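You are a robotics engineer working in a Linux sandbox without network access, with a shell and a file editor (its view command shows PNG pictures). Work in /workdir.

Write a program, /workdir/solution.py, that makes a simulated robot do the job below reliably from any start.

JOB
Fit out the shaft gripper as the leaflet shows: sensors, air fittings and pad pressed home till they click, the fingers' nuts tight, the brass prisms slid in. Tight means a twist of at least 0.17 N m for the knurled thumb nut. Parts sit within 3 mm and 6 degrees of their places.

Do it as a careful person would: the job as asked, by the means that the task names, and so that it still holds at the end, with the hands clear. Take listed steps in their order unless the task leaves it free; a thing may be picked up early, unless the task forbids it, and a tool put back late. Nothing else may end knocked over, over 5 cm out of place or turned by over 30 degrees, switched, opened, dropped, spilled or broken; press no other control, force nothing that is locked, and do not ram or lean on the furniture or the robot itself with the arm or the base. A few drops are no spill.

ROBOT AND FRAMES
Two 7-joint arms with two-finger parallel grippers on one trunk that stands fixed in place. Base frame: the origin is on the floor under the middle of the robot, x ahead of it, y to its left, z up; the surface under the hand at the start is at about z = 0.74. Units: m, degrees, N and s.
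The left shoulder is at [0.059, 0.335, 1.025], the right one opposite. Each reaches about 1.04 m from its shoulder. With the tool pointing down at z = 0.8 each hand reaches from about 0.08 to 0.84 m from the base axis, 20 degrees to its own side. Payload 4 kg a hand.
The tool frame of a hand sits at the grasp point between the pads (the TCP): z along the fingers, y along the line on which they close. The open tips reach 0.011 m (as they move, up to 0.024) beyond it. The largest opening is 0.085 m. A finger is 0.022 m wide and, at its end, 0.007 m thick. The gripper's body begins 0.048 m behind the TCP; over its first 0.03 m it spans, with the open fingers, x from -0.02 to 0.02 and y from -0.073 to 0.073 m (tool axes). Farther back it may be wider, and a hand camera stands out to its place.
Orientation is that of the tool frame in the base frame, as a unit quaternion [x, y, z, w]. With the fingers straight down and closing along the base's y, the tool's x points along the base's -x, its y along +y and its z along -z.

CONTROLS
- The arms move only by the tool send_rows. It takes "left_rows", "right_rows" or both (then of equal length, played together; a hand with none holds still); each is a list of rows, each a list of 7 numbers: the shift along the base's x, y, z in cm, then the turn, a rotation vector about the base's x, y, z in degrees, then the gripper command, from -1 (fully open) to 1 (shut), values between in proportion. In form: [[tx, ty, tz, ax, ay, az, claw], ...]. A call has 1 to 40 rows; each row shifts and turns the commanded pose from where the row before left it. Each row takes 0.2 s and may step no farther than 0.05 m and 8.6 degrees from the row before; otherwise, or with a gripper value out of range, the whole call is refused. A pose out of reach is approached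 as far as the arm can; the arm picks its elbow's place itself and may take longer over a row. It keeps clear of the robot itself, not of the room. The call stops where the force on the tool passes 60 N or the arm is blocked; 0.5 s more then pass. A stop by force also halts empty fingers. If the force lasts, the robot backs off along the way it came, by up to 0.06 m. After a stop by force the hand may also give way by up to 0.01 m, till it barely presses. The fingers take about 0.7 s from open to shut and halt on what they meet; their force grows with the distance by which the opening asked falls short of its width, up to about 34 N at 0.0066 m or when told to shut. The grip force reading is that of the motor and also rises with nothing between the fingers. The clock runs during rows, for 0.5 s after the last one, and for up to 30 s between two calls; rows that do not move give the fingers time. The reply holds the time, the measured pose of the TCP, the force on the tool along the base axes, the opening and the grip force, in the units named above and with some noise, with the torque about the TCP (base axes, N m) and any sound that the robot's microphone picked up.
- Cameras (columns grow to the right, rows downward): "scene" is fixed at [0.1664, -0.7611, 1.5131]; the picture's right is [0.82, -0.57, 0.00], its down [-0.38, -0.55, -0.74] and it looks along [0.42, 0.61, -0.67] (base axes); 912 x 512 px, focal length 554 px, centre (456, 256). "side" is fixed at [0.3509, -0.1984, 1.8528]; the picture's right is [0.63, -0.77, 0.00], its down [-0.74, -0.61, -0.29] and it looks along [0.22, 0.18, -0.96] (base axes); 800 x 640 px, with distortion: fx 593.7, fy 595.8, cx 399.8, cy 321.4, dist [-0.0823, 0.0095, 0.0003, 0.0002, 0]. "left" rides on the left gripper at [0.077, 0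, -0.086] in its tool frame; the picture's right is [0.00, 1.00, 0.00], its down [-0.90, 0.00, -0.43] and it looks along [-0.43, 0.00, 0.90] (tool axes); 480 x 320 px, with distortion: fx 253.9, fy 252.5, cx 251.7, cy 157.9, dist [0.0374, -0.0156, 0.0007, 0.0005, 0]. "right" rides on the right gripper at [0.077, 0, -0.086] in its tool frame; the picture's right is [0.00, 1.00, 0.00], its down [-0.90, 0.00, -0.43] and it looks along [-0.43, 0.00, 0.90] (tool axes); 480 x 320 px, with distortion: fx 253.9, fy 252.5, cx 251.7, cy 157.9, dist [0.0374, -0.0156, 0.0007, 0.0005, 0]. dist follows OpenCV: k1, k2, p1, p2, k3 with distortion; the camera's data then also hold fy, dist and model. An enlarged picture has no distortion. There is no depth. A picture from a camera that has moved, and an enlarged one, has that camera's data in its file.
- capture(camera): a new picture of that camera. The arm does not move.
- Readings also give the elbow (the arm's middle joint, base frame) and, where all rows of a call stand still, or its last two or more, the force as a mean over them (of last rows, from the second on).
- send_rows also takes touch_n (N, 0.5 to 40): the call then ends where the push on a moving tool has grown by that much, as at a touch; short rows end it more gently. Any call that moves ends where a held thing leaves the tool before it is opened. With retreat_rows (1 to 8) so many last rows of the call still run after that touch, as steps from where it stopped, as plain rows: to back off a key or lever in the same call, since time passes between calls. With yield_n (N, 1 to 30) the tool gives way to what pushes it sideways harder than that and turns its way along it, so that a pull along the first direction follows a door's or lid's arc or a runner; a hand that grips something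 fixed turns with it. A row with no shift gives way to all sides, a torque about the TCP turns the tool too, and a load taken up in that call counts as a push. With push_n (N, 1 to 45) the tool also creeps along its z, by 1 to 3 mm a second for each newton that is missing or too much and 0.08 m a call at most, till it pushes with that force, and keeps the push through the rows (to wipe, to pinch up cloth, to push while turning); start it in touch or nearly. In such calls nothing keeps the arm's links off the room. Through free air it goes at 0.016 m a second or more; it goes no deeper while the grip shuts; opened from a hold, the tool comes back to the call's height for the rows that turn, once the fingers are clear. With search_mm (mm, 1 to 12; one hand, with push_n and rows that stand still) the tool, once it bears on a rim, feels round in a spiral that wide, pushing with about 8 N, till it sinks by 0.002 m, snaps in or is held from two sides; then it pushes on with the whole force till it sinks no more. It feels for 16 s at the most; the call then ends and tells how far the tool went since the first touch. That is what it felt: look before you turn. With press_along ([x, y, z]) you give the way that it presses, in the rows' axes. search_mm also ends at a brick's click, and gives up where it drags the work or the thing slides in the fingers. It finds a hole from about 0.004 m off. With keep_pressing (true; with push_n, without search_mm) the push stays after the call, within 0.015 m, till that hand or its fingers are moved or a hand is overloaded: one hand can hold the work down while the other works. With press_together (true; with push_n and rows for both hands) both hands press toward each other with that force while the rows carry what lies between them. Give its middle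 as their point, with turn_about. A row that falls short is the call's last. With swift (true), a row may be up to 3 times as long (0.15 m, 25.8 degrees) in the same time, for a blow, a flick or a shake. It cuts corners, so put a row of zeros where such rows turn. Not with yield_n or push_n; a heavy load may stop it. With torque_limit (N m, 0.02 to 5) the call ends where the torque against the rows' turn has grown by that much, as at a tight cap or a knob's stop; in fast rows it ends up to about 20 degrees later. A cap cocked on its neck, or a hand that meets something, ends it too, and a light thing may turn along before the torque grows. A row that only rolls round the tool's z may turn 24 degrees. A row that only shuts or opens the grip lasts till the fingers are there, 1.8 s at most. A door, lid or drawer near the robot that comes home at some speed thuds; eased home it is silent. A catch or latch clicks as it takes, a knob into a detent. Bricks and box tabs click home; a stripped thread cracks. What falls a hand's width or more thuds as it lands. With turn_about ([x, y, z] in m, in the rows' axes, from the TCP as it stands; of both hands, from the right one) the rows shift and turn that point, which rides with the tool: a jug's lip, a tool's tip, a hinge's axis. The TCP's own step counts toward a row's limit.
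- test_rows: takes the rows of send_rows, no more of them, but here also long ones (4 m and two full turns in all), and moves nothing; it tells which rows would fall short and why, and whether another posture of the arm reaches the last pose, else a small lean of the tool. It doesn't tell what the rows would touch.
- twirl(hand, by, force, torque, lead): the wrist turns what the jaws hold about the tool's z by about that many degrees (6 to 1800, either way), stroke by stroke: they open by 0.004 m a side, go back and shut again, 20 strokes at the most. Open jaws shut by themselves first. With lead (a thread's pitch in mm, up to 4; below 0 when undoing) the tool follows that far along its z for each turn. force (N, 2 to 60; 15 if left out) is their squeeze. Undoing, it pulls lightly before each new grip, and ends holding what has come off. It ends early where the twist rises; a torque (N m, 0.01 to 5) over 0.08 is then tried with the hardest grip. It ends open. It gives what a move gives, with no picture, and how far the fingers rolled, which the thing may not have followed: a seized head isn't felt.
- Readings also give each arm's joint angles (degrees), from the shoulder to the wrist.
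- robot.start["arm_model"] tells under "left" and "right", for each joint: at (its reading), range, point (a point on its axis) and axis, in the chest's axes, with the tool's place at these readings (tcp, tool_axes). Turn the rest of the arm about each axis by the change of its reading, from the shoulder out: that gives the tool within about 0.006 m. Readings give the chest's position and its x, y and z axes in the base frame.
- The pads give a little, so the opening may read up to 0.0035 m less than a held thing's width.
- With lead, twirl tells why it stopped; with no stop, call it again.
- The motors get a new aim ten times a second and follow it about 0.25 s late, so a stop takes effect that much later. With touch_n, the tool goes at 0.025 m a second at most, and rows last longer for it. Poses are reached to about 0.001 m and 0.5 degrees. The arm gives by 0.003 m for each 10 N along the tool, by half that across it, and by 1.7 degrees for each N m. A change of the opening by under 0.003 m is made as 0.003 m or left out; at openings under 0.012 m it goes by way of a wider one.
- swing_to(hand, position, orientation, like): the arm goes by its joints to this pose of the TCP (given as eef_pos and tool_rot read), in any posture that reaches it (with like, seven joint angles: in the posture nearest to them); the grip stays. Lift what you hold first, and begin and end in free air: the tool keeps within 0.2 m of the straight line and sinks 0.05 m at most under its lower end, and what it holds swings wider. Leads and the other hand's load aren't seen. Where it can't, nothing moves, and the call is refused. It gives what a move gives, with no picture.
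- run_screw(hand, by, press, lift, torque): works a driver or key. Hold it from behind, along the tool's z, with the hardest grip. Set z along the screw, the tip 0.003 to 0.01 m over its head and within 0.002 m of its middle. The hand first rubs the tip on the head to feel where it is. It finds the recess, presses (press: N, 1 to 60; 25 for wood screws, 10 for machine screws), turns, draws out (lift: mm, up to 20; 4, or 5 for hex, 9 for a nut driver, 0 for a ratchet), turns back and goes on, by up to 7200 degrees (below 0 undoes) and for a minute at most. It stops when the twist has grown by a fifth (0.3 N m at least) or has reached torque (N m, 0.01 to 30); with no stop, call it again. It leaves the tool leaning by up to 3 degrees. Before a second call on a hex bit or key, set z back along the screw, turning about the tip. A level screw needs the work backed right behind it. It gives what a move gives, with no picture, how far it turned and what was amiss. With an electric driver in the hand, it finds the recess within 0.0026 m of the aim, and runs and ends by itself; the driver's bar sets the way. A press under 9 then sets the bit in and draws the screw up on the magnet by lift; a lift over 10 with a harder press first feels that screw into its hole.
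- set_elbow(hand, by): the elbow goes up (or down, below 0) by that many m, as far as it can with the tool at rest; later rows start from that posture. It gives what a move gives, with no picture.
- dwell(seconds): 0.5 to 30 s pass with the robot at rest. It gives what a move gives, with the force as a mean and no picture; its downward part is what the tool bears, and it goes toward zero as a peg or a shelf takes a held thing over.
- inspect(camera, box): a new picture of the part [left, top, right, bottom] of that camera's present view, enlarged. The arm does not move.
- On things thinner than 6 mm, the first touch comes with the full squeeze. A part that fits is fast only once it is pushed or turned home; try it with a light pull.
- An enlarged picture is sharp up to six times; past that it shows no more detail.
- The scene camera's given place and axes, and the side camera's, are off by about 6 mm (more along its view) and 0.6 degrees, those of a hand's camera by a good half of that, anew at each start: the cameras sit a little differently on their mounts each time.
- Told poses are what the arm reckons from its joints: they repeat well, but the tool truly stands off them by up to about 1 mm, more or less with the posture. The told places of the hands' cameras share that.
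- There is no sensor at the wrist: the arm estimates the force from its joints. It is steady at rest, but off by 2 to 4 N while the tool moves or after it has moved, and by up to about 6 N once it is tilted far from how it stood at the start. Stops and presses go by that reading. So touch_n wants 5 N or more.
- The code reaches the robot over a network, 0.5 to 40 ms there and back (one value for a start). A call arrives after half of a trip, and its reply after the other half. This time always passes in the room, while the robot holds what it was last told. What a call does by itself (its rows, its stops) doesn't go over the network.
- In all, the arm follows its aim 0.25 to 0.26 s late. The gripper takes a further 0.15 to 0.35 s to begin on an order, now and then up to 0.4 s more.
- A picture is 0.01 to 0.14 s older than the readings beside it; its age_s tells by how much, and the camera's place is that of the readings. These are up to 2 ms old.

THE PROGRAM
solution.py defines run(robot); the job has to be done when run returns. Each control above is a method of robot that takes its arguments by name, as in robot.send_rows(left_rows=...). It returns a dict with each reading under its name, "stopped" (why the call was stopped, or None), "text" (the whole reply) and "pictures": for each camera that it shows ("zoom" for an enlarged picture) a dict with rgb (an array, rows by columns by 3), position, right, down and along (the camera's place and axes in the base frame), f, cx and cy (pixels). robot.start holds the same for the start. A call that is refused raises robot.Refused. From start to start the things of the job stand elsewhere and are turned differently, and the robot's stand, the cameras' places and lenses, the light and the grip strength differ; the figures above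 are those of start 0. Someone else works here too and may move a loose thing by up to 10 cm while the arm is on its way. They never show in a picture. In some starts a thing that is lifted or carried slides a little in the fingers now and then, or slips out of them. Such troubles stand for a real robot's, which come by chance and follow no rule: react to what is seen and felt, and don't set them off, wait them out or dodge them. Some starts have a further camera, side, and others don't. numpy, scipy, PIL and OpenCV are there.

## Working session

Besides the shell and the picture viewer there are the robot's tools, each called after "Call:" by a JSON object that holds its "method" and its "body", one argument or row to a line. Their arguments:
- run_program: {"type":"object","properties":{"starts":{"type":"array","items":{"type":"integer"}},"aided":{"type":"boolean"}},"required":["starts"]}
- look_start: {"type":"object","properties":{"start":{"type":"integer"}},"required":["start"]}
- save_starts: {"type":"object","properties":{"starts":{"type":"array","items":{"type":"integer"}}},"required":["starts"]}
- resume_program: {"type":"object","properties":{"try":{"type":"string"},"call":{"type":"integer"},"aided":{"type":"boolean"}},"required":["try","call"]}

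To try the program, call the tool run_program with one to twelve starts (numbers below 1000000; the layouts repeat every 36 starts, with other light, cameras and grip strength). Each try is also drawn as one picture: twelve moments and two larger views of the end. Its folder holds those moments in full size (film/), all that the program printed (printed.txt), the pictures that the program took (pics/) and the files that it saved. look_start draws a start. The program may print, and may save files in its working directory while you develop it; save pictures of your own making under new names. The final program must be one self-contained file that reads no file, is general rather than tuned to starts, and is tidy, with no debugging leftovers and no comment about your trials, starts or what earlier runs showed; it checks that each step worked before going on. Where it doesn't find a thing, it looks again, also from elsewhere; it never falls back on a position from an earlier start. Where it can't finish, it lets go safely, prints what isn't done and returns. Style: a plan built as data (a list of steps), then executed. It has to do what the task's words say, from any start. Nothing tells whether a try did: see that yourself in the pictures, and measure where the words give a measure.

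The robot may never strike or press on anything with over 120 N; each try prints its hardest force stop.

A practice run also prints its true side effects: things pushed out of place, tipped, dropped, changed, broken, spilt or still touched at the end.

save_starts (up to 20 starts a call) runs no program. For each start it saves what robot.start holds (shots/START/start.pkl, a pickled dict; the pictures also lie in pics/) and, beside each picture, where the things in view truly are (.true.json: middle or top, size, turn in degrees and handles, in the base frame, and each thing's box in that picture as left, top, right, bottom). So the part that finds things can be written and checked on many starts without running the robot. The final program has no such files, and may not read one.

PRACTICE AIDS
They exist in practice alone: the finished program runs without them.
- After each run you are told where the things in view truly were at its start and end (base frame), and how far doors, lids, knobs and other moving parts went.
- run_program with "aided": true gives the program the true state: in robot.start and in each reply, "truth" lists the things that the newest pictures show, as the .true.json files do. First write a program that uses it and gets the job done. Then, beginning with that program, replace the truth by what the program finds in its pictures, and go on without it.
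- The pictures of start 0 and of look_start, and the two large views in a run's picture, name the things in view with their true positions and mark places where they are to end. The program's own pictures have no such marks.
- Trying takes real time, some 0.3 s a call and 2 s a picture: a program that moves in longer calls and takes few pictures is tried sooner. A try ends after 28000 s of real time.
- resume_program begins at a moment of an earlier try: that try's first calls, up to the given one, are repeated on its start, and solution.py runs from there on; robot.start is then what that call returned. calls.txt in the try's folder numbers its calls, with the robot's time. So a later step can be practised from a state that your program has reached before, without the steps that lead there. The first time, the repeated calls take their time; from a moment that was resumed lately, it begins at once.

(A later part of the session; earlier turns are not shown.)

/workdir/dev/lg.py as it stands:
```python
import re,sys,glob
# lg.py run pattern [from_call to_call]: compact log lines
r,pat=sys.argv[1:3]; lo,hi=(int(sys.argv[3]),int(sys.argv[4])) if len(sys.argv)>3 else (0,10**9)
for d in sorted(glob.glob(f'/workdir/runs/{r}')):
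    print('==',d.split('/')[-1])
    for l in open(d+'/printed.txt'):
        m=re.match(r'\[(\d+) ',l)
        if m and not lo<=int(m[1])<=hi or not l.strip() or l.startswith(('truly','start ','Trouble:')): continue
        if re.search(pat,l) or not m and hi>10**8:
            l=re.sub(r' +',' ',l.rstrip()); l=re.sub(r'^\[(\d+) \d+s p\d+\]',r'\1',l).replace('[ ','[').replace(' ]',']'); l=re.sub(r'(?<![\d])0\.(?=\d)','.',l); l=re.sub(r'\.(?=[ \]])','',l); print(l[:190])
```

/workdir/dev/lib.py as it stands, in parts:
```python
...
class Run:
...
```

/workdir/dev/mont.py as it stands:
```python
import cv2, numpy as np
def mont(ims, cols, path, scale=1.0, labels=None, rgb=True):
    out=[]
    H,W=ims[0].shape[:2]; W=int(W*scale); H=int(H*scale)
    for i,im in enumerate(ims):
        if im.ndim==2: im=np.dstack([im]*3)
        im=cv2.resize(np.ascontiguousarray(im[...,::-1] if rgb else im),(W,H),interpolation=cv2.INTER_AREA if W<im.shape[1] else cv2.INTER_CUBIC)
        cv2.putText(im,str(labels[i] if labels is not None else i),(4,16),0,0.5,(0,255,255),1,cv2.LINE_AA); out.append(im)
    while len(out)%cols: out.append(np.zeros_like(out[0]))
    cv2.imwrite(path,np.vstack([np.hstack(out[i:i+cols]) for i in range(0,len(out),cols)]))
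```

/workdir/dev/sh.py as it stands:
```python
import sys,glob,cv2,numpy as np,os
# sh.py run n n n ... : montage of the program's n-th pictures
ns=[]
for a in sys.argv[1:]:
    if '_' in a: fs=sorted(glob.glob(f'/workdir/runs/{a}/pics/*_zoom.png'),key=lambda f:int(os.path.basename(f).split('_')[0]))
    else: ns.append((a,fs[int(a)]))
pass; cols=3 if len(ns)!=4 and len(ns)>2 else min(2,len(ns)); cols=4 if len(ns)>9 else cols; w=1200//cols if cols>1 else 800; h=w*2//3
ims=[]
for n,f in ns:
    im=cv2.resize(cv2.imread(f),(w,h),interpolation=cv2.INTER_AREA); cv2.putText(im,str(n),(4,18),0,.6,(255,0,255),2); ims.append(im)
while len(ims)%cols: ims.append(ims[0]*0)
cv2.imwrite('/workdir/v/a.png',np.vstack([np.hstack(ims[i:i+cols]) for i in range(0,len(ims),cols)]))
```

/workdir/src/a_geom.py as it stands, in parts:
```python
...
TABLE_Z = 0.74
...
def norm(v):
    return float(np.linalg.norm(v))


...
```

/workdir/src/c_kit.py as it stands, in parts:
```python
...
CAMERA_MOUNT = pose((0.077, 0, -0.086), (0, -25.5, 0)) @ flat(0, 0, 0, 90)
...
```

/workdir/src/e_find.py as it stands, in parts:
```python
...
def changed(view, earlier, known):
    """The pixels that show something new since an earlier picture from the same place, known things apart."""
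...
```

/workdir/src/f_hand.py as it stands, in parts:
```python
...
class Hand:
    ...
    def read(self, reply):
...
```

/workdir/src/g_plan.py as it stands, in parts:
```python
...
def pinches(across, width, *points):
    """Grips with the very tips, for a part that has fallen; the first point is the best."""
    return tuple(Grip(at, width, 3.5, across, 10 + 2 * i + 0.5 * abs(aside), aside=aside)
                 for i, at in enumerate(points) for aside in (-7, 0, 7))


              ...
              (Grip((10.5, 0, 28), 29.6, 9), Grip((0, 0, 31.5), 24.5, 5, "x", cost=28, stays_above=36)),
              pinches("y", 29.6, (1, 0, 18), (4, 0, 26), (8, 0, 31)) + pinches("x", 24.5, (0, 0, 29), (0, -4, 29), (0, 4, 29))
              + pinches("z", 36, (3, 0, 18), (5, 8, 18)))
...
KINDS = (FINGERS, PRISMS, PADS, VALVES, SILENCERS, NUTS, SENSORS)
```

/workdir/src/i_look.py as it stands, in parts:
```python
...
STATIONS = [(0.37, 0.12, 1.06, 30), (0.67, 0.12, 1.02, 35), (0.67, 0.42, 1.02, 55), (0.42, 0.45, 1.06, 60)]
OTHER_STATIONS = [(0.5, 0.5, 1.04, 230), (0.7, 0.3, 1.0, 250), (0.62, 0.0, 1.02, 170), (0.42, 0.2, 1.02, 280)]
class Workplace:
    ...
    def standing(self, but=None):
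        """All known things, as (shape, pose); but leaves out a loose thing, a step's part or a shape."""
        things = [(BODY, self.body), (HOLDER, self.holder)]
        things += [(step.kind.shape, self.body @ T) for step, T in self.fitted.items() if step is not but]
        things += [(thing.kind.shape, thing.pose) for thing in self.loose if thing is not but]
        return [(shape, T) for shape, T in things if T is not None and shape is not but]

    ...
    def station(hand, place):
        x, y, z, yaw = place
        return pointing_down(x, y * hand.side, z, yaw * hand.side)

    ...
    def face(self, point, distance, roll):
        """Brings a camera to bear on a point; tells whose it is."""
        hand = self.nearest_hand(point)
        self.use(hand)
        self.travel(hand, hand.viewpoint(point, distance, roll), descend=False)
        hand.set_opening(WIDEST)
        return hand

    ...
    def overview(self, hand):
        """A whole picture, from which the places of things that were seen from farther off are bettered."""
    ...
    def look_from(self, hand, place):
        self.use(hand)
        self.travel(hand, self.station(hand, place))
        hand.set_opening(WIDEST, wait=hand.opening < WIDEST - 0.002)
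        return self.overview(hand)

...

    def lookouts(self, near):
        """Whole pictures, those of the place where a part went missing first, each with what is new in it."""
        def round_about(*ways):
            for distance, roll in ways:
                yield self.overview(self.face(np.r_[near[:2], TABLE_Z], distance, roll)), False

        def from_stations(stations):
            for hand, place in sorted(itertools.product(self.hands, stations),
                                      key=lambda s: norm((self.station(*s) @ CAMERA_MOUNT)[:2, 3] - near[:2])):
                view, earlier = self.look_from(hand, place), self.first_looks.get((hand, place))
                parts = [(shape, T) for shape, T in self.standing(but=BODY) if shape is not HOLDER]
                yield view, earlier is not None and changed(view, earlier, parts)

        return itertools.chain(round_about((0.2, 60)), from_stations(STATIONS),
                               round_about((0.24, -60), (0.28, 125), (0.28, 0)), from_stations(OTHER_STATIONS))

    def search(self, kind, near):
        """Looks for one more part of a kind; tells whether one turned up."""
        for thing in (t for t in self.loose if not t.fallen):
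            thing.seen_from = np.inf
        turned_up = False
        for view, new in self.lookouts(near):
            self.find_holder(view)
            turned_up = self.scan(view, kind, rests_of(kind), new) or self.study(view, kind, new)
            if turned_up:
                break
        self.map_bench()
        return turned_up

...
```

```bash
cd /workdir && python dev/lg.py '019*' 'TROUBLE|FAILED|FOUND|GIVE|MAKE|UNCOVER|STUDY|DROPPED|SEARCH|pushed|crack|Error|STEPDONE|take'
```

```text
== 019_start21
97 FOUND [4, 4, 1, 2, 2, 4, 2]
97 take left cost 9 lean 10 10 y (0, 0, 15) .0 [.763 .085 .762] seat
106 DROPPED row 3 [.063 .008 .126]
106 TROUBLE the pad slipped out of the jaws
111 SEARCH pad True pics 76 78 [.125 .013 .022] 0 .9
111 take left cost 6 lean 5 5 y (0, 0, 15) .0 [.756 .083 .762] seat
137 STEPDONE 0 fallen left [] missing 0
137 take left cost 0 lean 0 0 y (0, 0, 39) .0 [.556 -.143 .775] seat
146 DROPPED row 5 [-.037 -.077 .161]
146 TROUBLE the sensor slipped out of the jaws
165 STUDY 92 1 [.579 -.08 .754] 101 .57 .95
165 SEARCH sensor True pics 87 95 [-.052 -.15 .014] 101 .57
165 take right cost 66 lean 32 70 y (0, 0, 30) 0 [.579 -.08 .754] [.394 .062 .74]
177 take left cost 0 lean 0 0 y (0, 0, 39) .0 [.394 .062 .767] seat
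203 STEPDONE 1 fallen left [] missing 0
203 take left cost 2 lean 0 0 y (0, 0, 14) .0 [.479 .085 .758] seat
212 DROPPED row 5 [-.082 .025 .125]
212 TROUBLE the throttle valve slipped out of the jaws
237 STUDY 114 3 [.549 .095 .79] 0 .79 1.0
237 SEARCH throttle valve True pics 107 117 [-.082 .025 .05] 0 .79
237 take left cost 4 lean 0 0 y (0, 0, 14) .0 [.549 .095 .79] seat
263 STEPDONE 3 fallen left [] missing 0
263 take right cost 1 lean 0 0 y (0, 0, 28) .0 [.674 -.203 .76] seat
273 DROPPED row 6 [-.02 -.098 .14]
273 TROUBLE the silencer slipped out of the jaws
279 SEARCH silencer True pics 126 129 [-.001 -.15 .02] 0 .76
279 take right cost 1 lean 0 0 y (0, 0, 28) .0 [.644 -.291 .76] seat
305 STEPDONE 5 fallen left [] missing 0
305 take left cost 1 lean 0 0 x (28.8, 0, 54) .0 [.458 -.013 .776] seat
315 DROPPED row 3 [-.138 -.064 .194]
315 TROUBLE the finger slipped out of the jaws
319 SEARCH finger True pics 138 140 [-.201 -.024 .015] 90 .88
319 take right cost 39 lean 35 55 x (28.8, 0, 54) .0 [.429 .047 .755] [.43 .046 .74]
332 take left cost 1 lean 0 0 x (28.8, 0, 54) .0 [.43 .046 .776] seat
352 STEPDONE 7 fallen left [] missing 0
352 take left cost 3 lean 0 0 y (0, 0, 18.5) .0 [.743 .189 .752] seat
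361 DROPPED row 7 [.036 .092 .139]
361 TROUBLE the thumb nut slipped out of the jaws
366 SEARCH thumb nut True pics 152 154 [.11 .103 .012] 180 .7
366 take left cost 155 lean 70 20 y (0, 0, 6) 7 [.74 .174 .752] [.462 .05 .752]
378 take right cost 38 lean 40 50 y (0, 0, 18.5) .0 [.45 .05 .752] [.45 .05 .74]
391 take left cost 2 lean 0 0 y (0, 0, 18.5) .0 [.674 .303 .752] seat
410 STEPDONE 11 fallen left [] missing 0
410 take left cost 10 lean 0 0 y (10.5, 0, 28) .0 [.394 -.179 .758] seat
419 DROPPED row 4 [-.175 -.201 .195]
419 TROUBLE the prism slipped out of the jaws
426 SEARCH prism True pics 169 173 [-.203 -.199 .014] 90 .71
426 take left cost 87 lean 48 50 x (0, -4, 29) -7 [.428 -.13 .754] [.398 -.038 .74]
433 TROUBLE the prism is not between the jaws
441 SEARCH prism True pics 174 178 [-.198 -.208 .014] 90 .71
441 take left cost 88 lean 48 50 x (0, 4, 29) -7 [.433 -.139 .754] [.398 -.038 .74]
448 TROUBLE the prism is not between the jaws
455 SEARCH prism True pics 179 182 [-.192 -.201 .014] 90 .7
455 take right cost 91 lean 35 70 x (0, -4, 29) 0 [.439 -.132 .754] [.398 -.038 .74]
461 TROUBLE the prism is not between the jaws
467 SEARCH prism True pics 183 186 [-.194 -.205 .014] 90 .71
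467 take left cost 101 lean 35 70 x (0, 4, 29) 0 [.437 -.136 .754] [.398 -.038 .74]
480 take left cost 10 lean 0 0 y (10.5, 0, 28) .0 [.481 -.087 .758] seat
504 STEPDONE 15 fallen left [] missing 0
== 019_start22
83 FOUND [4, 4, 1, 2, 2, 4, 2]
83 take right cost 2 lean 0 0 y (0, 0, 15) .0 [.743 -.301 .762] seat
92 DROPPED row 4 [.055 -.085 .128]
92 TROUBLE the pad slipped out of the jaws
98 SEARCH pad True pics 62 65 [.085 -.128 .021] 0 .86
98 take right cost 2 lean 0 0 y (0, 0, 15) .0 [.716 -.258 .762] seat
123 STEPDONE 0 fallen left [] missing 0
123 take right cost 0 lean 0 0 y (0, 0, 39) .0 [.706 -.387 .776] seat
132 DROPPED row 6 [.031 -.08 .161]
132 TROUBLE the sensor slipped out of the jaws
138 SEARCH sensor True pics 74 77 [.055 -.169 .005] 90 .74
138 take right cost 47 lean 40 50 y (0, 0, 30) 7 [.686 -.298 .746] [.446 -.026 .74]
150 take right cost 0 lean 0 0 y (0, 0, 39) .0 [.7 -.443 .776] seat
175 STEPDONE 1 fallen left [] missing 0
175 take right cost 2 lean 0 0 y (0, 0, 14) .0 [.461 -.115 .758] seat
184 DROPPED row 6 [-.082 .026 .124]
184 TROUBLE the throttle valve slipped out of the jaws
208 STUDY 96 3 [.549 -.105 .792] 0 .77 1.0
208 SEARCH throttle valve True pics 89 99 [-.082 .025 .051] 0 .77
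208 take right cost 4 lean 0 0 y (0, 0, 14) .0 [.549 -.105 .792] seat
235 STEPDONE 3 fallen left [] missing 0
235 take right cost 1 lean 0 0 y (0, 0, 28) .0 [.51 -.471 .76] seat
244 DROPPED row 4 [-.109 -.227 .137]
244 TROUBLE the silencer slipped out of the jaws
251 SEARCH silencer True pics 108 112 [-.12 -.345 .008] 92 .86
251 take right cost 56 lean 42 50 y (0, 0, 26) -7 [.511 -.474 .749] [.45 -.11 .74]
263 take right cost 1 lean 0 0 y (0, 0, 28) .0 [.45 -.11 .76] seat
290 STEPDONE 5 fallen left [] missing 0
290 take right cost 2 lean 0 0 x (28.8, 0, 54) .0 [.42 .18 .776] seat
299 DROPPED row 4 [-.152 .215 .194]
299 TROUBLE the finger slipped out of the jaws
305 SEARCH finger True pics 124 127 [-.247 .308 .015] 90 .77
305 take right cost 36 lean 40 50 x (28.8, 0, 54) .0 [.385 .179 .755] [.462 .134 .74]
318 take right cost 2 lean 0 0 x (28.8, 0, 54) .0 [.462 .134 .776] seat
335 STEPDONE 7 fallen left [] missing 0
335 take right cost 2 lean 0 0 y (0, 0, 18.5) .0 [.381 .067 .752] seat
344 DROPPED row 8 [0 .106 .138]
344 TROUBLE the thumb nut slipped out of the jaws
349 SEARCH thumb nut True pics 139 141 [-.026 .138 .012] 90 .68
349 take left cost 67 lean 42 50 y (0, 0, 18.5) 7 [.605 .008 .753] [.494 .074 .74]
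362 take right cost 3 lean 0 0 y (0, 0, 18.5) .0 [.494 .074 .752] seat
386 STEPDONE 11 fallen left [] missing 0
386 take right cost 11 lean 0 0 y (10.5, 0, 28) .0 [.494 -.236 .758] seat
395 DROPPED row 8 [-.087 -.062 .195]
395 TROUBLE the prism slipped out of the jaws
400 SEARCH prism True pics 155 158 [-.208 -.024 .012] 90 .92
400 take left cost 54 lean 40 50 y (1, 0, 18) 0 [.423 -.155 .753] [.45 -.11 .74]
413 take right cost 11 lean 0 0 y (10.5, 0, 28) .0 [.45 -.11 .758] seat
474 pushed [-.2 -.4 3.1 .1 -.2 0]
477 STEPDONE 15 fallen left [] missing 0
== 019_start23
88 FOUND [4, 4, 1, 2, 2, 4, 2]
88 take right cost 2 lean 0 0 y (0, 0, 15) .0 [.539 -.231 .761] seat
97 DROPPED row 7 [-.024 -.075 .128]
97 TROUBLE the pad slipped out of the jaws
102 SEARCH pad True pics 67 69 [-.044 -.158 .012] 90 .81
102 take right cost 46 lean 40 50 y (0, 0, 14) 0 [.587 -.087 .751] [.446 -.026 .74]
109 TROUBLE the pad slipped out of the jaws
115 SEARCH pad True pics 71 74 [-.182 -.012 .012] 90 .8
115 take right cost 139 lean 0 0 z (0, 0, 22) -7 [.449 .059 .752] [.448 -.002 .752]
127 take left cost 56 lean 40 50 y (0, 0, 14) 0 [.426 -.002 .752] [.426 -.002 .74]
140 take left cost 2 lean 0 0 y (0, 0, 15) .0 [.426 -.002 .762] seat
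170 STEPDONE 0 fallen left [] missing 0
170 take right cost 6 lean 10 10 y (0, 0, 39) .0 [.753 -.184 .775] seat
180 DROPPED row 5 [.066 -.116 .161]
180 TROUBLE the sensor slipped out of the jaws
186 SEARCH sensor True pics 89 92 [.05 -.164 .006] 90 .66
186 take right cost 116 lean 0 0 z (0, 0, 27) 7 [.681 -.094 .746] [.477 -.03 .746]
198 take left cost 51 lean 40 50 y (0, 0, 30) -7 [.45 -.03 .746] [.45 -.03 .74]
211 take left cost 0 lean 0 0 y (0, 0, 39) .0 [.45 -.03 .767] seat
237 STEPDONE 1 fallen left [] missing 0
237 take right cost 3 lean 0 0 y (0, 0, 14) .0 [.627 -.351 .758] seat
248 DROPPED row 7 [-.043 -.197 .125]
248 TROUBLE the throttle valve slipped out of the jaws
254 SEARCH throttle valve True pics 107 110 [-.038 -.255 .018] 0 .81
254 take right cost 4 lean 0 0 y (0, 0, 14) .0 [.593 -.184 .758] seat
288 STEPDONE 3 fallen left [] missing 0
288 take left cost 1 lean 0 0 y (0, 0, 28) .0 [.445 -.115 .76] seat
298 DROPPED row 6 [-.12 -.023 .138]
298 TROUBLE the silencer slipped out of the jaws
303 SEARCH silencer True pics 119 121 [-.145 -.103 .009] 92 .85
303 take left cost 48 lean 32 60 y (0, 0, 26) 0 [.486 -.033 .749] [.45 -.034 .74]
315 take left cost 1 lean 0 0 y (0, 0, 28) .0 [.45 -.034 .76] seat
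342 STEPDONE 5 fallen left [] missing 0
342 take left cost 1 lean 0 0 x (28.8, 0, 54) .0 [.569 .352 .776] seat
351 DROPPED row 4 [-.031 .167 .195]
351 TROUBLE the finger slipped out of the jaws
355 SEARCH finger True pics 133 135 [-.142 .247 .039] 90 .8
355 take right cost 58 lean 40 50 y (8, 0, 6) -7 [.489 .317 .779] [.378 .014 .74]
368 take left cost 2 lean 0 0 x (28.8, 0, 54) .0 [.462 .085 .776] seat
376 TROUBLE the finger slipped out of the jaws
381 SEARCH finger True pics 140 142 [-.17 .015 .037] 0 .67
381 take left cost 2 lean 0 0 x (28.8, 0, 54) .0 [.378 .013 .776] seat
400 STEPDONE 7 fallen left [] missing 0
400 take left cost 2 lean 0 0 y (0, 0, 18.5) .0 [.669 .329 .752] seat
409 DROPPED row 8 [.038 .162 .138]
409 TROUBLE the thumb nut slipped out of the jaws
414 SEARCH thumb nut True pics 151 153 [.046 .172 .011] 67 .65
414 take left cost 54 lean 15 60 y (0, 0, 20) .0 [.674 .243 .751] [.446 -.01 .74]
426 take left cost 2 lean 0 0 y (0, 0, 18.5) .0 [.485 .435 .752] seat
433 TROUBLE the thumb nut slipped out of the jaws
509 SEARCH thumb nut False pics 158 202
509 take left cost 2 lean 0 0 y (0, 0, 18.5) .0 [.446 -.01 .752] seat
528 STEPDONE 11 fallen left [] missing 1
528 take left cost 27 lean 0 0 y (10.5, 0, 28) .0 [.542 -.168 .758] seat
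537 DROPPED row 7 [-.085 -.243 .148]
537 TROUBLE the prism slipped out of the jaws
544 SEARCH prism True pics 211 214 [-.089 -.241 .018] 0 .75
544 take left cost 27 lean 0 0 y (10.5, 0, 28) .0 [.543 -.17 .758] seat
562 STEPDONE 15 fallen left [] missing 0
== 019_start24
70 FOUND [4, 4, 1, 2, 2, 4, 2]
70 take right cost 2 lean 0 0 y (0, 0, 15) .0 [.686 -.469 .762] seat
79 DROPPED row 5 [.037 -.293 .127]
79 TROUBLE the pad slipped out of the jaws
85 SEARCH pad True pics 49 52 [.079 -.34 .012] 90 .82
85 take right cost 104 lean 0 0 y (0, 0, 15) .0 [.709 -.37 .752] [.465 -.113 .752]
97 take right cost 54 lean 50 40 y (0, 0, 14) 0 [.446 -.102 .752] [.446 -.102 .74]
109 take right cost 2 lean 0 0 y (0, 0, 15) .0 [.446 -.102 .762] seat
139 STEPDONE 0 fallen left [] missing 0
139 take right cost 0 lean 0 0 y (0, 0, 39) .0 [.642 -.327 .775] seat
148 DROPPED row 6 [.005 -.098 .162]
148 TROUBLE the sensor slipped out of the jaws
161 SEARCH sensor True pics 67 76 [.128 -.124 .006] 90 .63
161 take right cost 117 lean 10 10 z (0, 0, 27) 0 [.759 -.153 .746] [.473 -.102 .746]
173 take left cost 47 lean 40 50 y (0, 0, 30) -7 [.446 -.102 .746] [.446 -.102 .74]
186 take right cost 0 lean 0 0 y (0, 0, 39) .0 [.446 -.102 .767] seat
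213 STEPDONE 1 fallen left [] missing 0
213 take right cost 3 lean 0 0 y (0, 0, 14) .0 [.622 -.415 .758] seat
222 DROPPED row 8 [-.055 -.124 .124]
222 TROUBLE the throttle valve slipped out of the jaws
228 SEARCH throttle valve True pics 91 94 [-.045 -.168 .018] 0 .82
228 take right cost 5 lean 0 0 y (0, 0, 14) .0 [.586 -.198 .758] seat
256 STEPDONE 3 fallen left [] missing 0
256 take right cost 1 lean 0 0 y (0, 0, 28) .0 [.454 -.487 .76] seat
265 DROPPED row 7 [-.136 -.229 .137]
265 TROUBLE the silencer slipped out of the jaws
272 SEARCH silencer True pics 103 107 [-.158 -.367 .009] 92 .85
272 take right cost 56 lean 32 60 y (0, 0, 26) 0 [.473 -.396 .749] [.446 -.102 .74]
284 take left cost 1 lean 0 0 y (0, 0, 28) .0 [.446 -.102 .76] seat
314 STEPDONE 5 fallen left [] missing 0
314 take left cost 1 lean 0 0 x (28.8, 0, 54) .0 [.646 .179 .776] seat
323 DROPPED row 6 [.018 .098 .195]
323 TROUBLE the finger slipped out of the jaws
327 SEARCH finger True pics 119 121 [.006 .243 .016] 90 .73
327 take left cost 36 lean 40 50 x (28.8, 0, 54) .0 [.636 .214 .755] [.446 .102 .74]
339 take left cost 2 lean 0 0 x (28.8, 0, 54) .0 [.541 .176 .776] seat
358 STEPDONE 7 fallen left [] missing 0
358 take left cost 2 lean 0 0 y (0, 0, 18.5) .0 [.699 .333 .752] seat
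367 DROPPED row 8 [.051 .204 .139]
367 TROUBLE the thumb nut slipped out of the jaws
372 SEARCH thumb nut True pics 133 135 [.029 .28 .013] 180 .64
372 take left cost 165 lean 60 30 y (0, 0, 6) 7 [.657 .251 .752] [.452 -0 .752]
384 take right cost 57 lean 20 70 y (0, 0, 20) .0 [.446 .01 .752] [.446 .01 .74]
397 take left cost 2 lean 0 0 y (0, 0, 18.5) .0 [.722 .145 .752] seat
416 STEPDONE 11 fallen left [] missing 0
416 take right cost 29 lean 0 0 y (10.5, 0, 28) .0 [.505 -.325 .758] seat
419 TROUBLE the prism is no longer where it was
425 SEARCH prism True pics 149 152 [-.068 -.356 .018] 0 .77
425 take right cost 30 lean 0 0 y (10.5, 0, 28) .0 [.63 -.209 .758] seat
434 DROPPED row 8 [.01 -.097 .194]
434 TROUBLE the prism slipped out of the jaws
439 SEARCH prism True pics 154 157 [-.123 -.315 .018] 0 .83
439 take right cost 28 lean 0 0 y (10.5, 0, 28) .0 [.507 -.345 .758] seat
458 STEPDONE 15 fallen left [] missing 0
```

```bash
cd /workdir && python dev/lg.py '019_start23' '.' 409 512 | cut -c1-150 | head -90; cd dev; rm -f ../v/a.png; python sh.py 019_start23 156 157 158 159 160 161
```

```text
== 019_start23
409 DROPPED row 8 [.038 .162 .138]
409 TROUBLE the thumb nut slipped out of the jaws
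410 STEP screw a thumb nut onto the back left stud
413 better finger .8 [.5 0 .2]
413 better thumb nut .77 [0 .7 0]
413 better thumb nut .79 [-.3 .2 0]
414 152 [.674 .243 .751] 67 .65
414 SEARCH thumb nut True pics 151 153 [.046 .172 .011] 67 .65
414 take left cost 54 lean 15 60 y (0, 0, 20) .0 [.674 .243 .751] [.446 -.01 .74]
416 pre 153 .58 [-.2 .2 -.2 0 0 -.8]
420 watch 154 .67 [0 -.1 -.1] .68 .0248
422 watch 155 .81 [0 .1 -.5] .86 .0248
424 down [-.1 .4 -1.2 .1 -.3 -.3]
426 STEP screw a thumb nut onto the back left stud
426 take left cost 2 lean 0 0 y (0, 0, 18.5) .0 [.485 .435 .752] seat
428 pre 156 .58 [.2 -.6 -.7 0 0 0]
432 watch 157 .57 [-.1 -.1 -.2] .67 .0248
433 STOPPED stopped in row 15 (left hand): the held thing left the tool; the commanded pose is now the measured one
433 TROUBLE the thumb nut slipped out of the jaws
434 STEP screw a thumb nut onto the back left stud
437 better finger .68 [-.1 -.1 .1]
439 better thumb nut .65 [-.6 -.9 0]
440 160 [.645 .636 .751] 67 .04
442 better thumb nut .68 [.8 -.9 0]
443 162 [.753 -.158 .752] 0 .86
444 163 [.633 .068 .752] 0 .0
446 better finger .86 [1 .8 .7]
447 165 [.351 .639 .752] 90 .12
451 better prism .8 [0 .1 -.1]
451 better prism .83 [-.5 .7 .6]
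451 better prism .89 [-.1 -.1 -.5]
451 better silencer .79 [.2 -.5 0]
452 167 [.753 -.158 .752] 0 .79
453 168 [.679 -.441 .752] 90 .25
454 169 [1.032 -.15 .752] 90 .28
457 better finger .73 [-.1 0 .4]
457 better thumb nut .67 [-.5 0 0]
458 171 [.754 -.157 .752] 0 .83
461 better prism .88 [.6 .2 .3]
462 173 [.641 -.49 .752] 0 .25
463 174 [.754 -.158 .752] 0 .85
464 175 [.686 -.538 .752] 90 .55
465 176 [.628 -.442 .751] 67 .05
466 177 [.623 -.527 .752] 90 .48
468 better prism .84 [.1 -1 .2]
471 180 [.623 -.461 .752] 0 .32
472 181 [.717 -.493 .751] 67 .19
473 182 [.531 -.455 .751] 67 .41
478 184 [.751 -.157 .752] 0 .72
479 185 [.21 .077 .752] 90 .1
488 189 [.752 -.157 .752] 0 .7
493 better throttle valve .74 [-.6 .3 0]
494 192 [.752 -.158 .752] 0 .74
500 195 [.19 .386 .752] 90 .03
503 197 [.752 -.158 .752] 0 .74
505 better throttle valve .74 [-.4 .8 0]
506 199 [.752 -.158 .752] 0 .75
509 201 [.216 -.406 .752] 90 .21
509 SEARCH thumb nut False pics 158 202
509 take left cost 2 lean 0 0 y (0, 0, 18.5) .0 [.446 -.01 .752] seat
511 pre 202 .69 [-.1 -.1 -.6 0 0 0]
```

View /workdir/v/a.png

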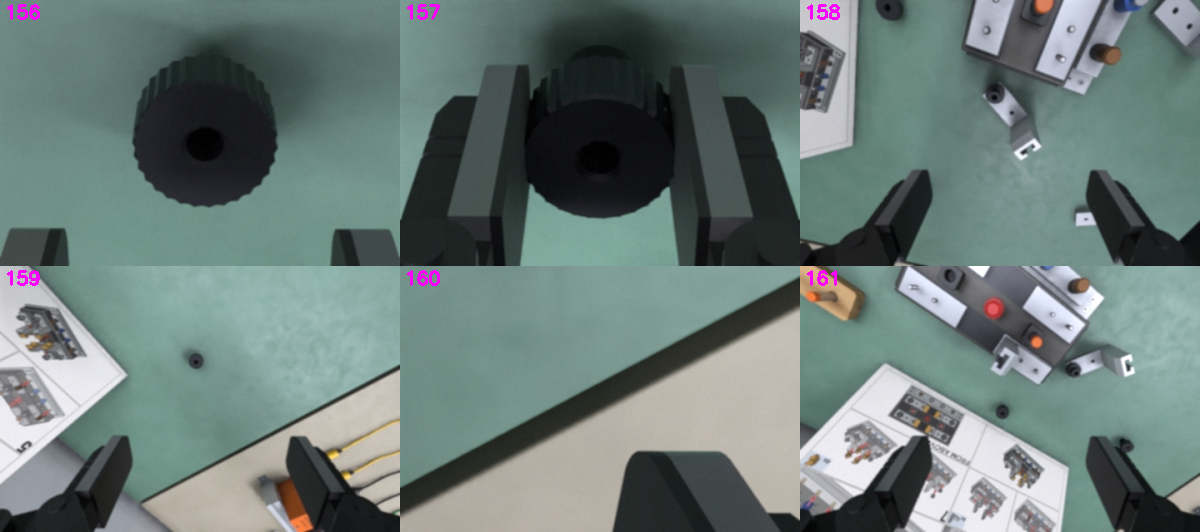

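View /workdir/runs/019_start23/film.png

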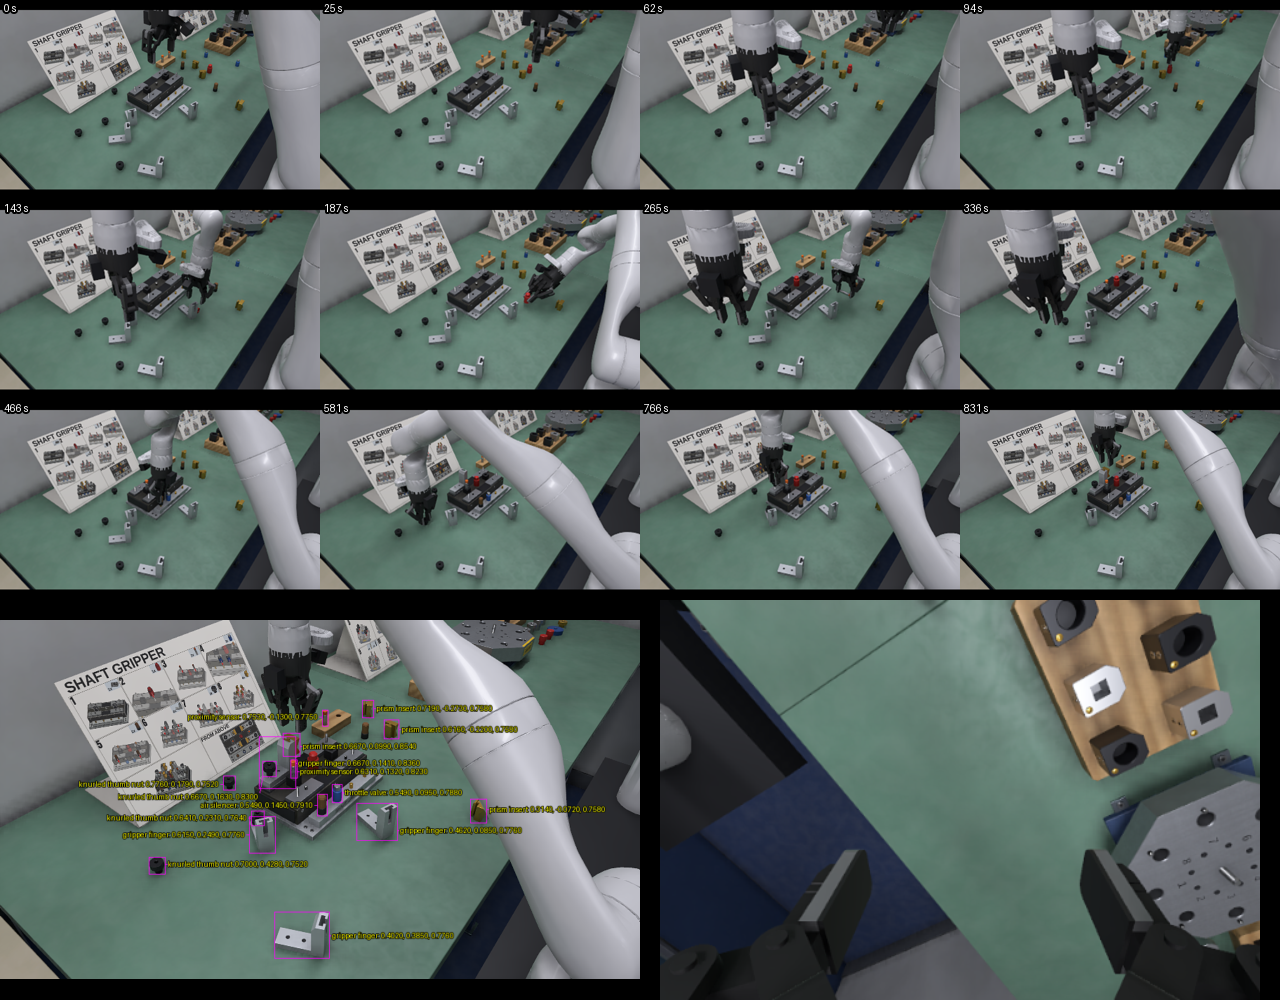

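```bash
cd /workdir && python dev/lg.py '019_start21' '.' 426 481 | cut -c1-150 | grep -v better; python dev/lg.py '019_start22' '.' 413 477 | cut -c1-120; cd dev; rm -f ../v/a.png; python sh.py 019_start21 173 178 182 186 187 188; python - <<'EOF'
from lib import *
R=Run('019_start21')
for i in list(range(428,433))+list(range(443,448))+list(range(457,461))+list(range(469,474)):
    n,k,r=R.CALLS[i]
    if n=='send_rows':
        h='left' if 'left_rows' in k else 'right'
        print(i,h,r[h+'_eef_pos'],r[h+'_opening'],r[h+'_wrist_force'])
EOF
```

```text
== 019_start21
426 172 [.428 -.13 .754] 90 .71
426 SEARCH prism True pics 169 173 [-.203 -.199 .014] 90 .71
426 take left cost 87 lean 48 50 x (0, -4, 29) -7 [.428 -.13 .754] [.398 -.038 .74]
429 pre 173 .7 [.8 1.3 .5 0 0 -.4]
433 TROUBLE the prism is not between the jaws
434 STEP slide a prism into the back left finger
439 175 [.571 -.168 .752] 0 .81
440 176 [.433 -.139 .754] 90 .71
441 177 [.552 -.448 .754] 90 .31
441 SEARCH prism True pics 174 178 [-.198 -.208 .014] 90 .71
441 take left cost 88 lean 48 50 x (0, 4, 29) -7 [.433 -.139 .754] [.398 -.038 .74]
444 pre 178 .71 [-.3 .3 .8 0 0 0]
448 TROUBLE the prism is not between the jaws
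449 STEP slide a prism into the back left finger
454 180 [.571 -.168 .752] 0 .8
455 181 [.439 -.132 .754] 90 .7
455 SEARCH prism True pics 179 182 [-.192 -.201 .014] 90 .7
455 take right cost 91 lean 35 70 x (0, -4, 29) 0 [.439 -.132 .754] [.398 -.038 .74]
457 pre 182 .69 [.4 1.4 .9 0 0 -.2]
461 TROUBLE the prism is not between the jaws
462 STEP slide a prism into the back left finger
466 184 [.571 -.167 .752] 0 .8
467 185 [.437 -.136 .754] 90 .71
467 SEARCH prism True pics 183 186 [-.194 -.205 .014] 90 .71
467 take left cost 101 lean 35 70 x (0, 4, 29) 0 [.437 -.136 .754] [.398 -.038 .74]
470 pre 186 .71 [-.2 .4 .4 0 0 .3]
474 watch 187 .81 [.1 -.3 -.3] .84 .0248
476 watch 188 .77 [.1 -.1 -.2] .79 .0248
478 down [.6 -.3 1 .1 0 .2]
480 STEP slide a prism into the back left finger
480 take left cost 10 lean 0 0 y (10.5, 0, 28) .0 [.481 -.087 .758] seat
== 019_start22
413 STEP slide a prism into the back left finger
413 take right cost 11 lean 0 0 y (10.5, 0, 28) .0 [.45 -.11 .758] seat
416 pre 161 .79 [-.6 -.8 .6 0 0 -.4]
420 watch 162 .75 [0 0 .1] .75 .03
422 watch 163 .78 [0 .1 .1] .78 .03
423 body 164 .76 [-.6 .4 0]
423 finger .38 [0 -.1 -.7]
425 watch 165 .76 [0 0 0] .76 .03
426 body 166 .72 [0 -.4 -.1]
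426 finger .35 [-.2 -.1 -.6]
427 miss [.3 -.1 37.3 -.2 .1 .1] [.5 1.8 -.4]
432 press [0 -.4 -.2] [-.7 -1.6 12.6]
433 at [.9 .1 36.2 -.1 0 .1] [1.5 2.1 1.2]
434 watch 167 .77 [0 0 0] .77 .03
436 watch 168 .77 [0 0 0] .77 .03
437 body 169 .72 [0 .2 -.1]
437 finger .33 [-.1 .1 -.5]
440 miss [.3 -.6 38.8 -.1 -.5 .1] [1.5 1.7 -.3]
461 press [-1.6 -1.4 -35.5] [1.1 -1.2 13.5]
462 at [-1.6 -1.1 .2 .2 -.2 .1] [2.7 1.3 -.3]
465 check 170 .49 [-.2 -1.3 2.7 0 .7 -.3]
473 press [-.3 -.1 -.1] [-1 -1.4 17.8]
474 pushed [-.2 -.4 3.1 .1 -.2 0]
477 check 171 .78 [.8 -1.2 .2 .3 .7 -.4]
477 STEPDONE 15 fallen left [] missing 0
429 left [0.4307, -0.1055, 0.8166] 0.0308 [-2.0, 1.7, 0.1]
430 left [0.4308, -0.1064, 0.7758] 0.0312 [-2.2, 0.5, 2.2]
431 left [0.4336, -0.1082, 0.783] 0.0176 [0.9, -1.0, 11.8]
432 left [0.4342, -0.1081, 0.7838] 0.0304 [-1.5, 0.2, -1.0]
444 left [0.4118, -0.1465, 0.8163] 0.0304 [0.6, -1.0, -1.1]
445 left [0.4112, -0.1466, 0.7759] 0.0308 [-0.9, -1.4, 0.8]
446 left [0.4117, -0.1483, 0.7805] 0.0152 [0.4, -1.7, 4.8]
447 left [0.4115, -0.1482, 0.7804] 0.0304 [-0.1, 0.0, -1.8]
457 right [0.4429, -0.1081, 0.8147] 0.0312 [3.6, 1.1, 1.1]
458 right [0.4428, -0.1093, 0.7757] 0.0312 [2.7, 1.6, 0.3]
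459 right [0.4448, -0.1086, 0.7806] 0.0176 [5.2, 0.7, 9.6]
460 right [0.4446, -0.1086, 0.7809] 0.0308 [3.3, -0.1, 1.7]
470 left [0.4152, -0.1403, 0.8148] 0.0304 [-0.9, -0.9, -0.9]
471 left [0.4163, -0.1402, 0.7741] 0.0304 [-0.9, -0.5, 0.5]
472 left [0.4164, -0.1405, 0.7745] 0.0248 [0.0, -0.8, 1.2]
```

View /workdir/v/a.png

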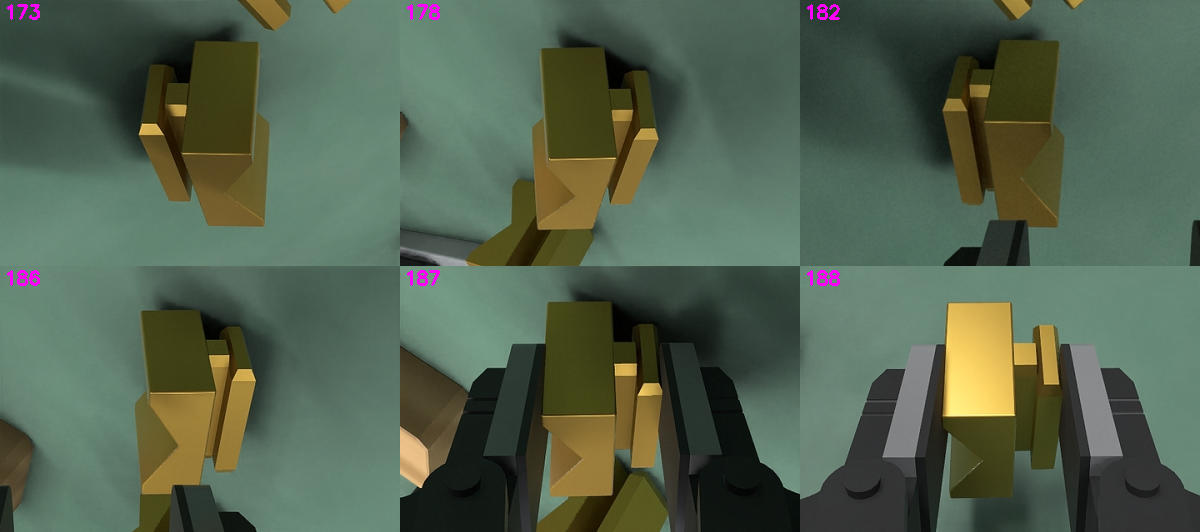

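```bash
cd /workdir && python - <<'EOF'
import re
p='src/g_plan.py'; s=open(p).read()
s=s.replace('pinches("x", 24.5, (0, 0, 29), (0, -4, 29), (0, 4, 29))','pinches("x", 24.5, (0, 0, 32), (0, -4, 32), (0, 4, 32))')
open(p,'w').write(s)
p='src/i_look.py'; s=open(p).read()
old=s[s.index('    def lookouts'):s.index('    def search')]
new='''    def lookouts(self, kind, near):
        """Whole pictures, those of the place where a part went missing first, each with what is new in it."""
        def round_about(*ways):
            for distance, roll in ways:
                yield self.overview(self.face(np.r_[near[:2], TABLE_Z], distance, roll)), False

        def from_stations(stations, disregarded):
            for hand, place in sorted(itertools.product(self.hands, stations),
                                      key=lambda s: norm((self.station(*s) @ CAMERA_MOUNT)[:2, 3] - near[:2])):
                view, earlier = self.look_from(hand, place), self.first_looks.get((hand, place))
                parts = [(shape, T) for shape, T in self.standing() if any(shape is k.shape for k in disregarded)]
                yield view, earlier is not None and changed(view, earlier, parts)

        return itertools.chain(round_about((0.2, 60)), from_stations(STATIONS, KINDS),
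                               round_about((0.24, -60), (0.28, 125), (0.28, 0)), from_stations(STATIONS, [kind]),
                               from_stations(OTHER_STATIONS, KINDS))

'''
s=s.replace(old,new).replace('self.lookouts(near)','self.lookouts(kind, near)')
open(p,'w').write(s)
EOF
for r in 016 017 019; do grep -h "\] finger" runs/${r}*/printed.txt | awk '{printf "%s ",$5}'; echo; done
cd dev; rm -f ../v/a.png; python sh.py 019_start22 166 169 170 171
```

```text
0.39 0.41 0.38 0.35 0.33 0.3 0.28 0.41 0.41 
```

```bash
cd /workdir && ls runs; for r in 012 013 014 015 018; do grep -h "\] finger" runs/${r}*/printed.txt | awk '{printf "%s ",$5}'; echo; done
```

```text
003_start0
004_start0
005_start0
006_start0
007_start0
008_start1
008_start11
008_start2
008_start3
008_start6
008_start9
009_start1
009_start10
009_start3
009_start5
010_start1
011_start1
012_start1
013_start1
013_start10
013_start12
013_start2
013_start4
013_start5
013_start8
013_start9
014_start1
014_start12
014_start3
014_start9
015_start13
015_start14
015_start15
015_start7
015_start9
016_start13
016_start14
016_start3
016_start7
017_start14
017_start3
017_start7
018_start16
018_start17
018_start18
018_start19
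018_start20
019_start21
019_start22
019_start23
019_start24


0.38 0.34 0.35 0.33 0.85 0.76 0.3 0.25 0.27 0.83 0.79 0.34 0.31 0.9 0.8 0.34 0.33 0.38 0.38 0.46 0.36 0.37 0.4 0.82 0.82 0.92 0.91 0.78 0.7 0.7 0.83 0.75 0.86 0.78 0.41 0.34 0.33 0.36 0.34 0.34 0.86 0.77 

0.4 0.43 
```

View /workdir/v/a.png

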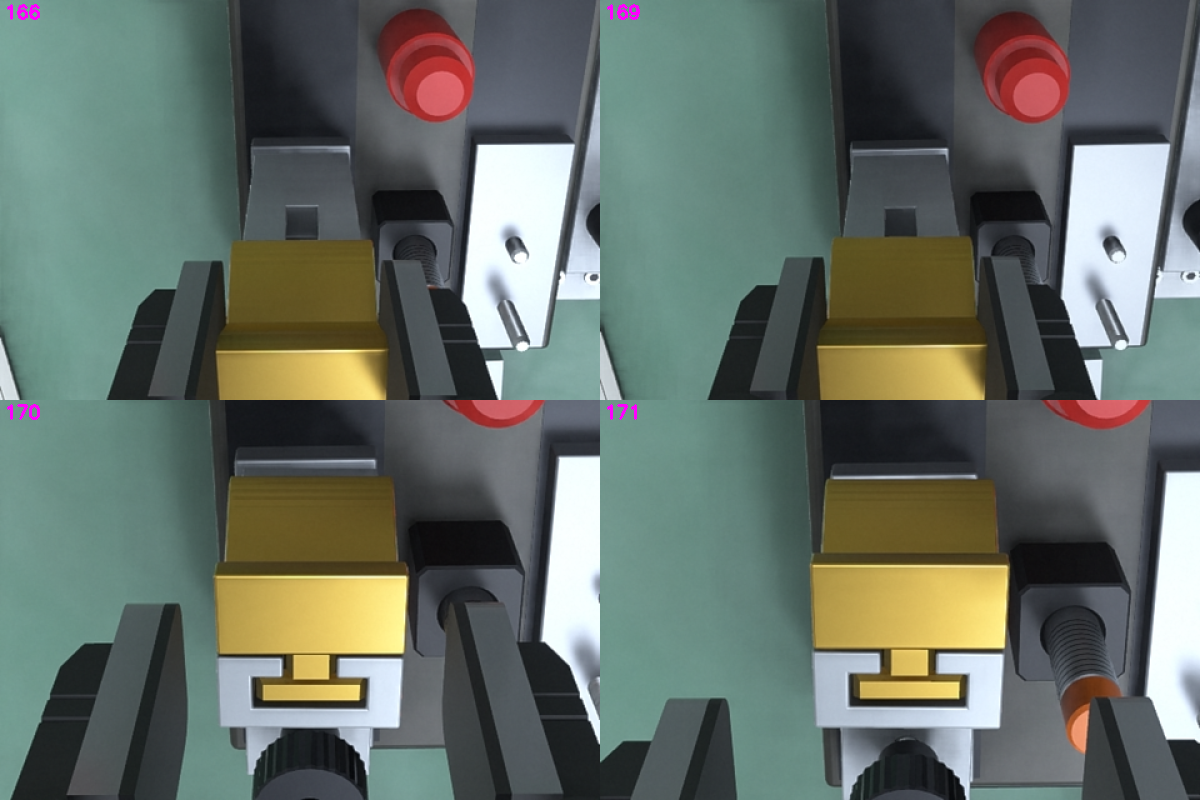

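```bash
cd /workdir && python build.py full drop
```

```text
2102 lines
```

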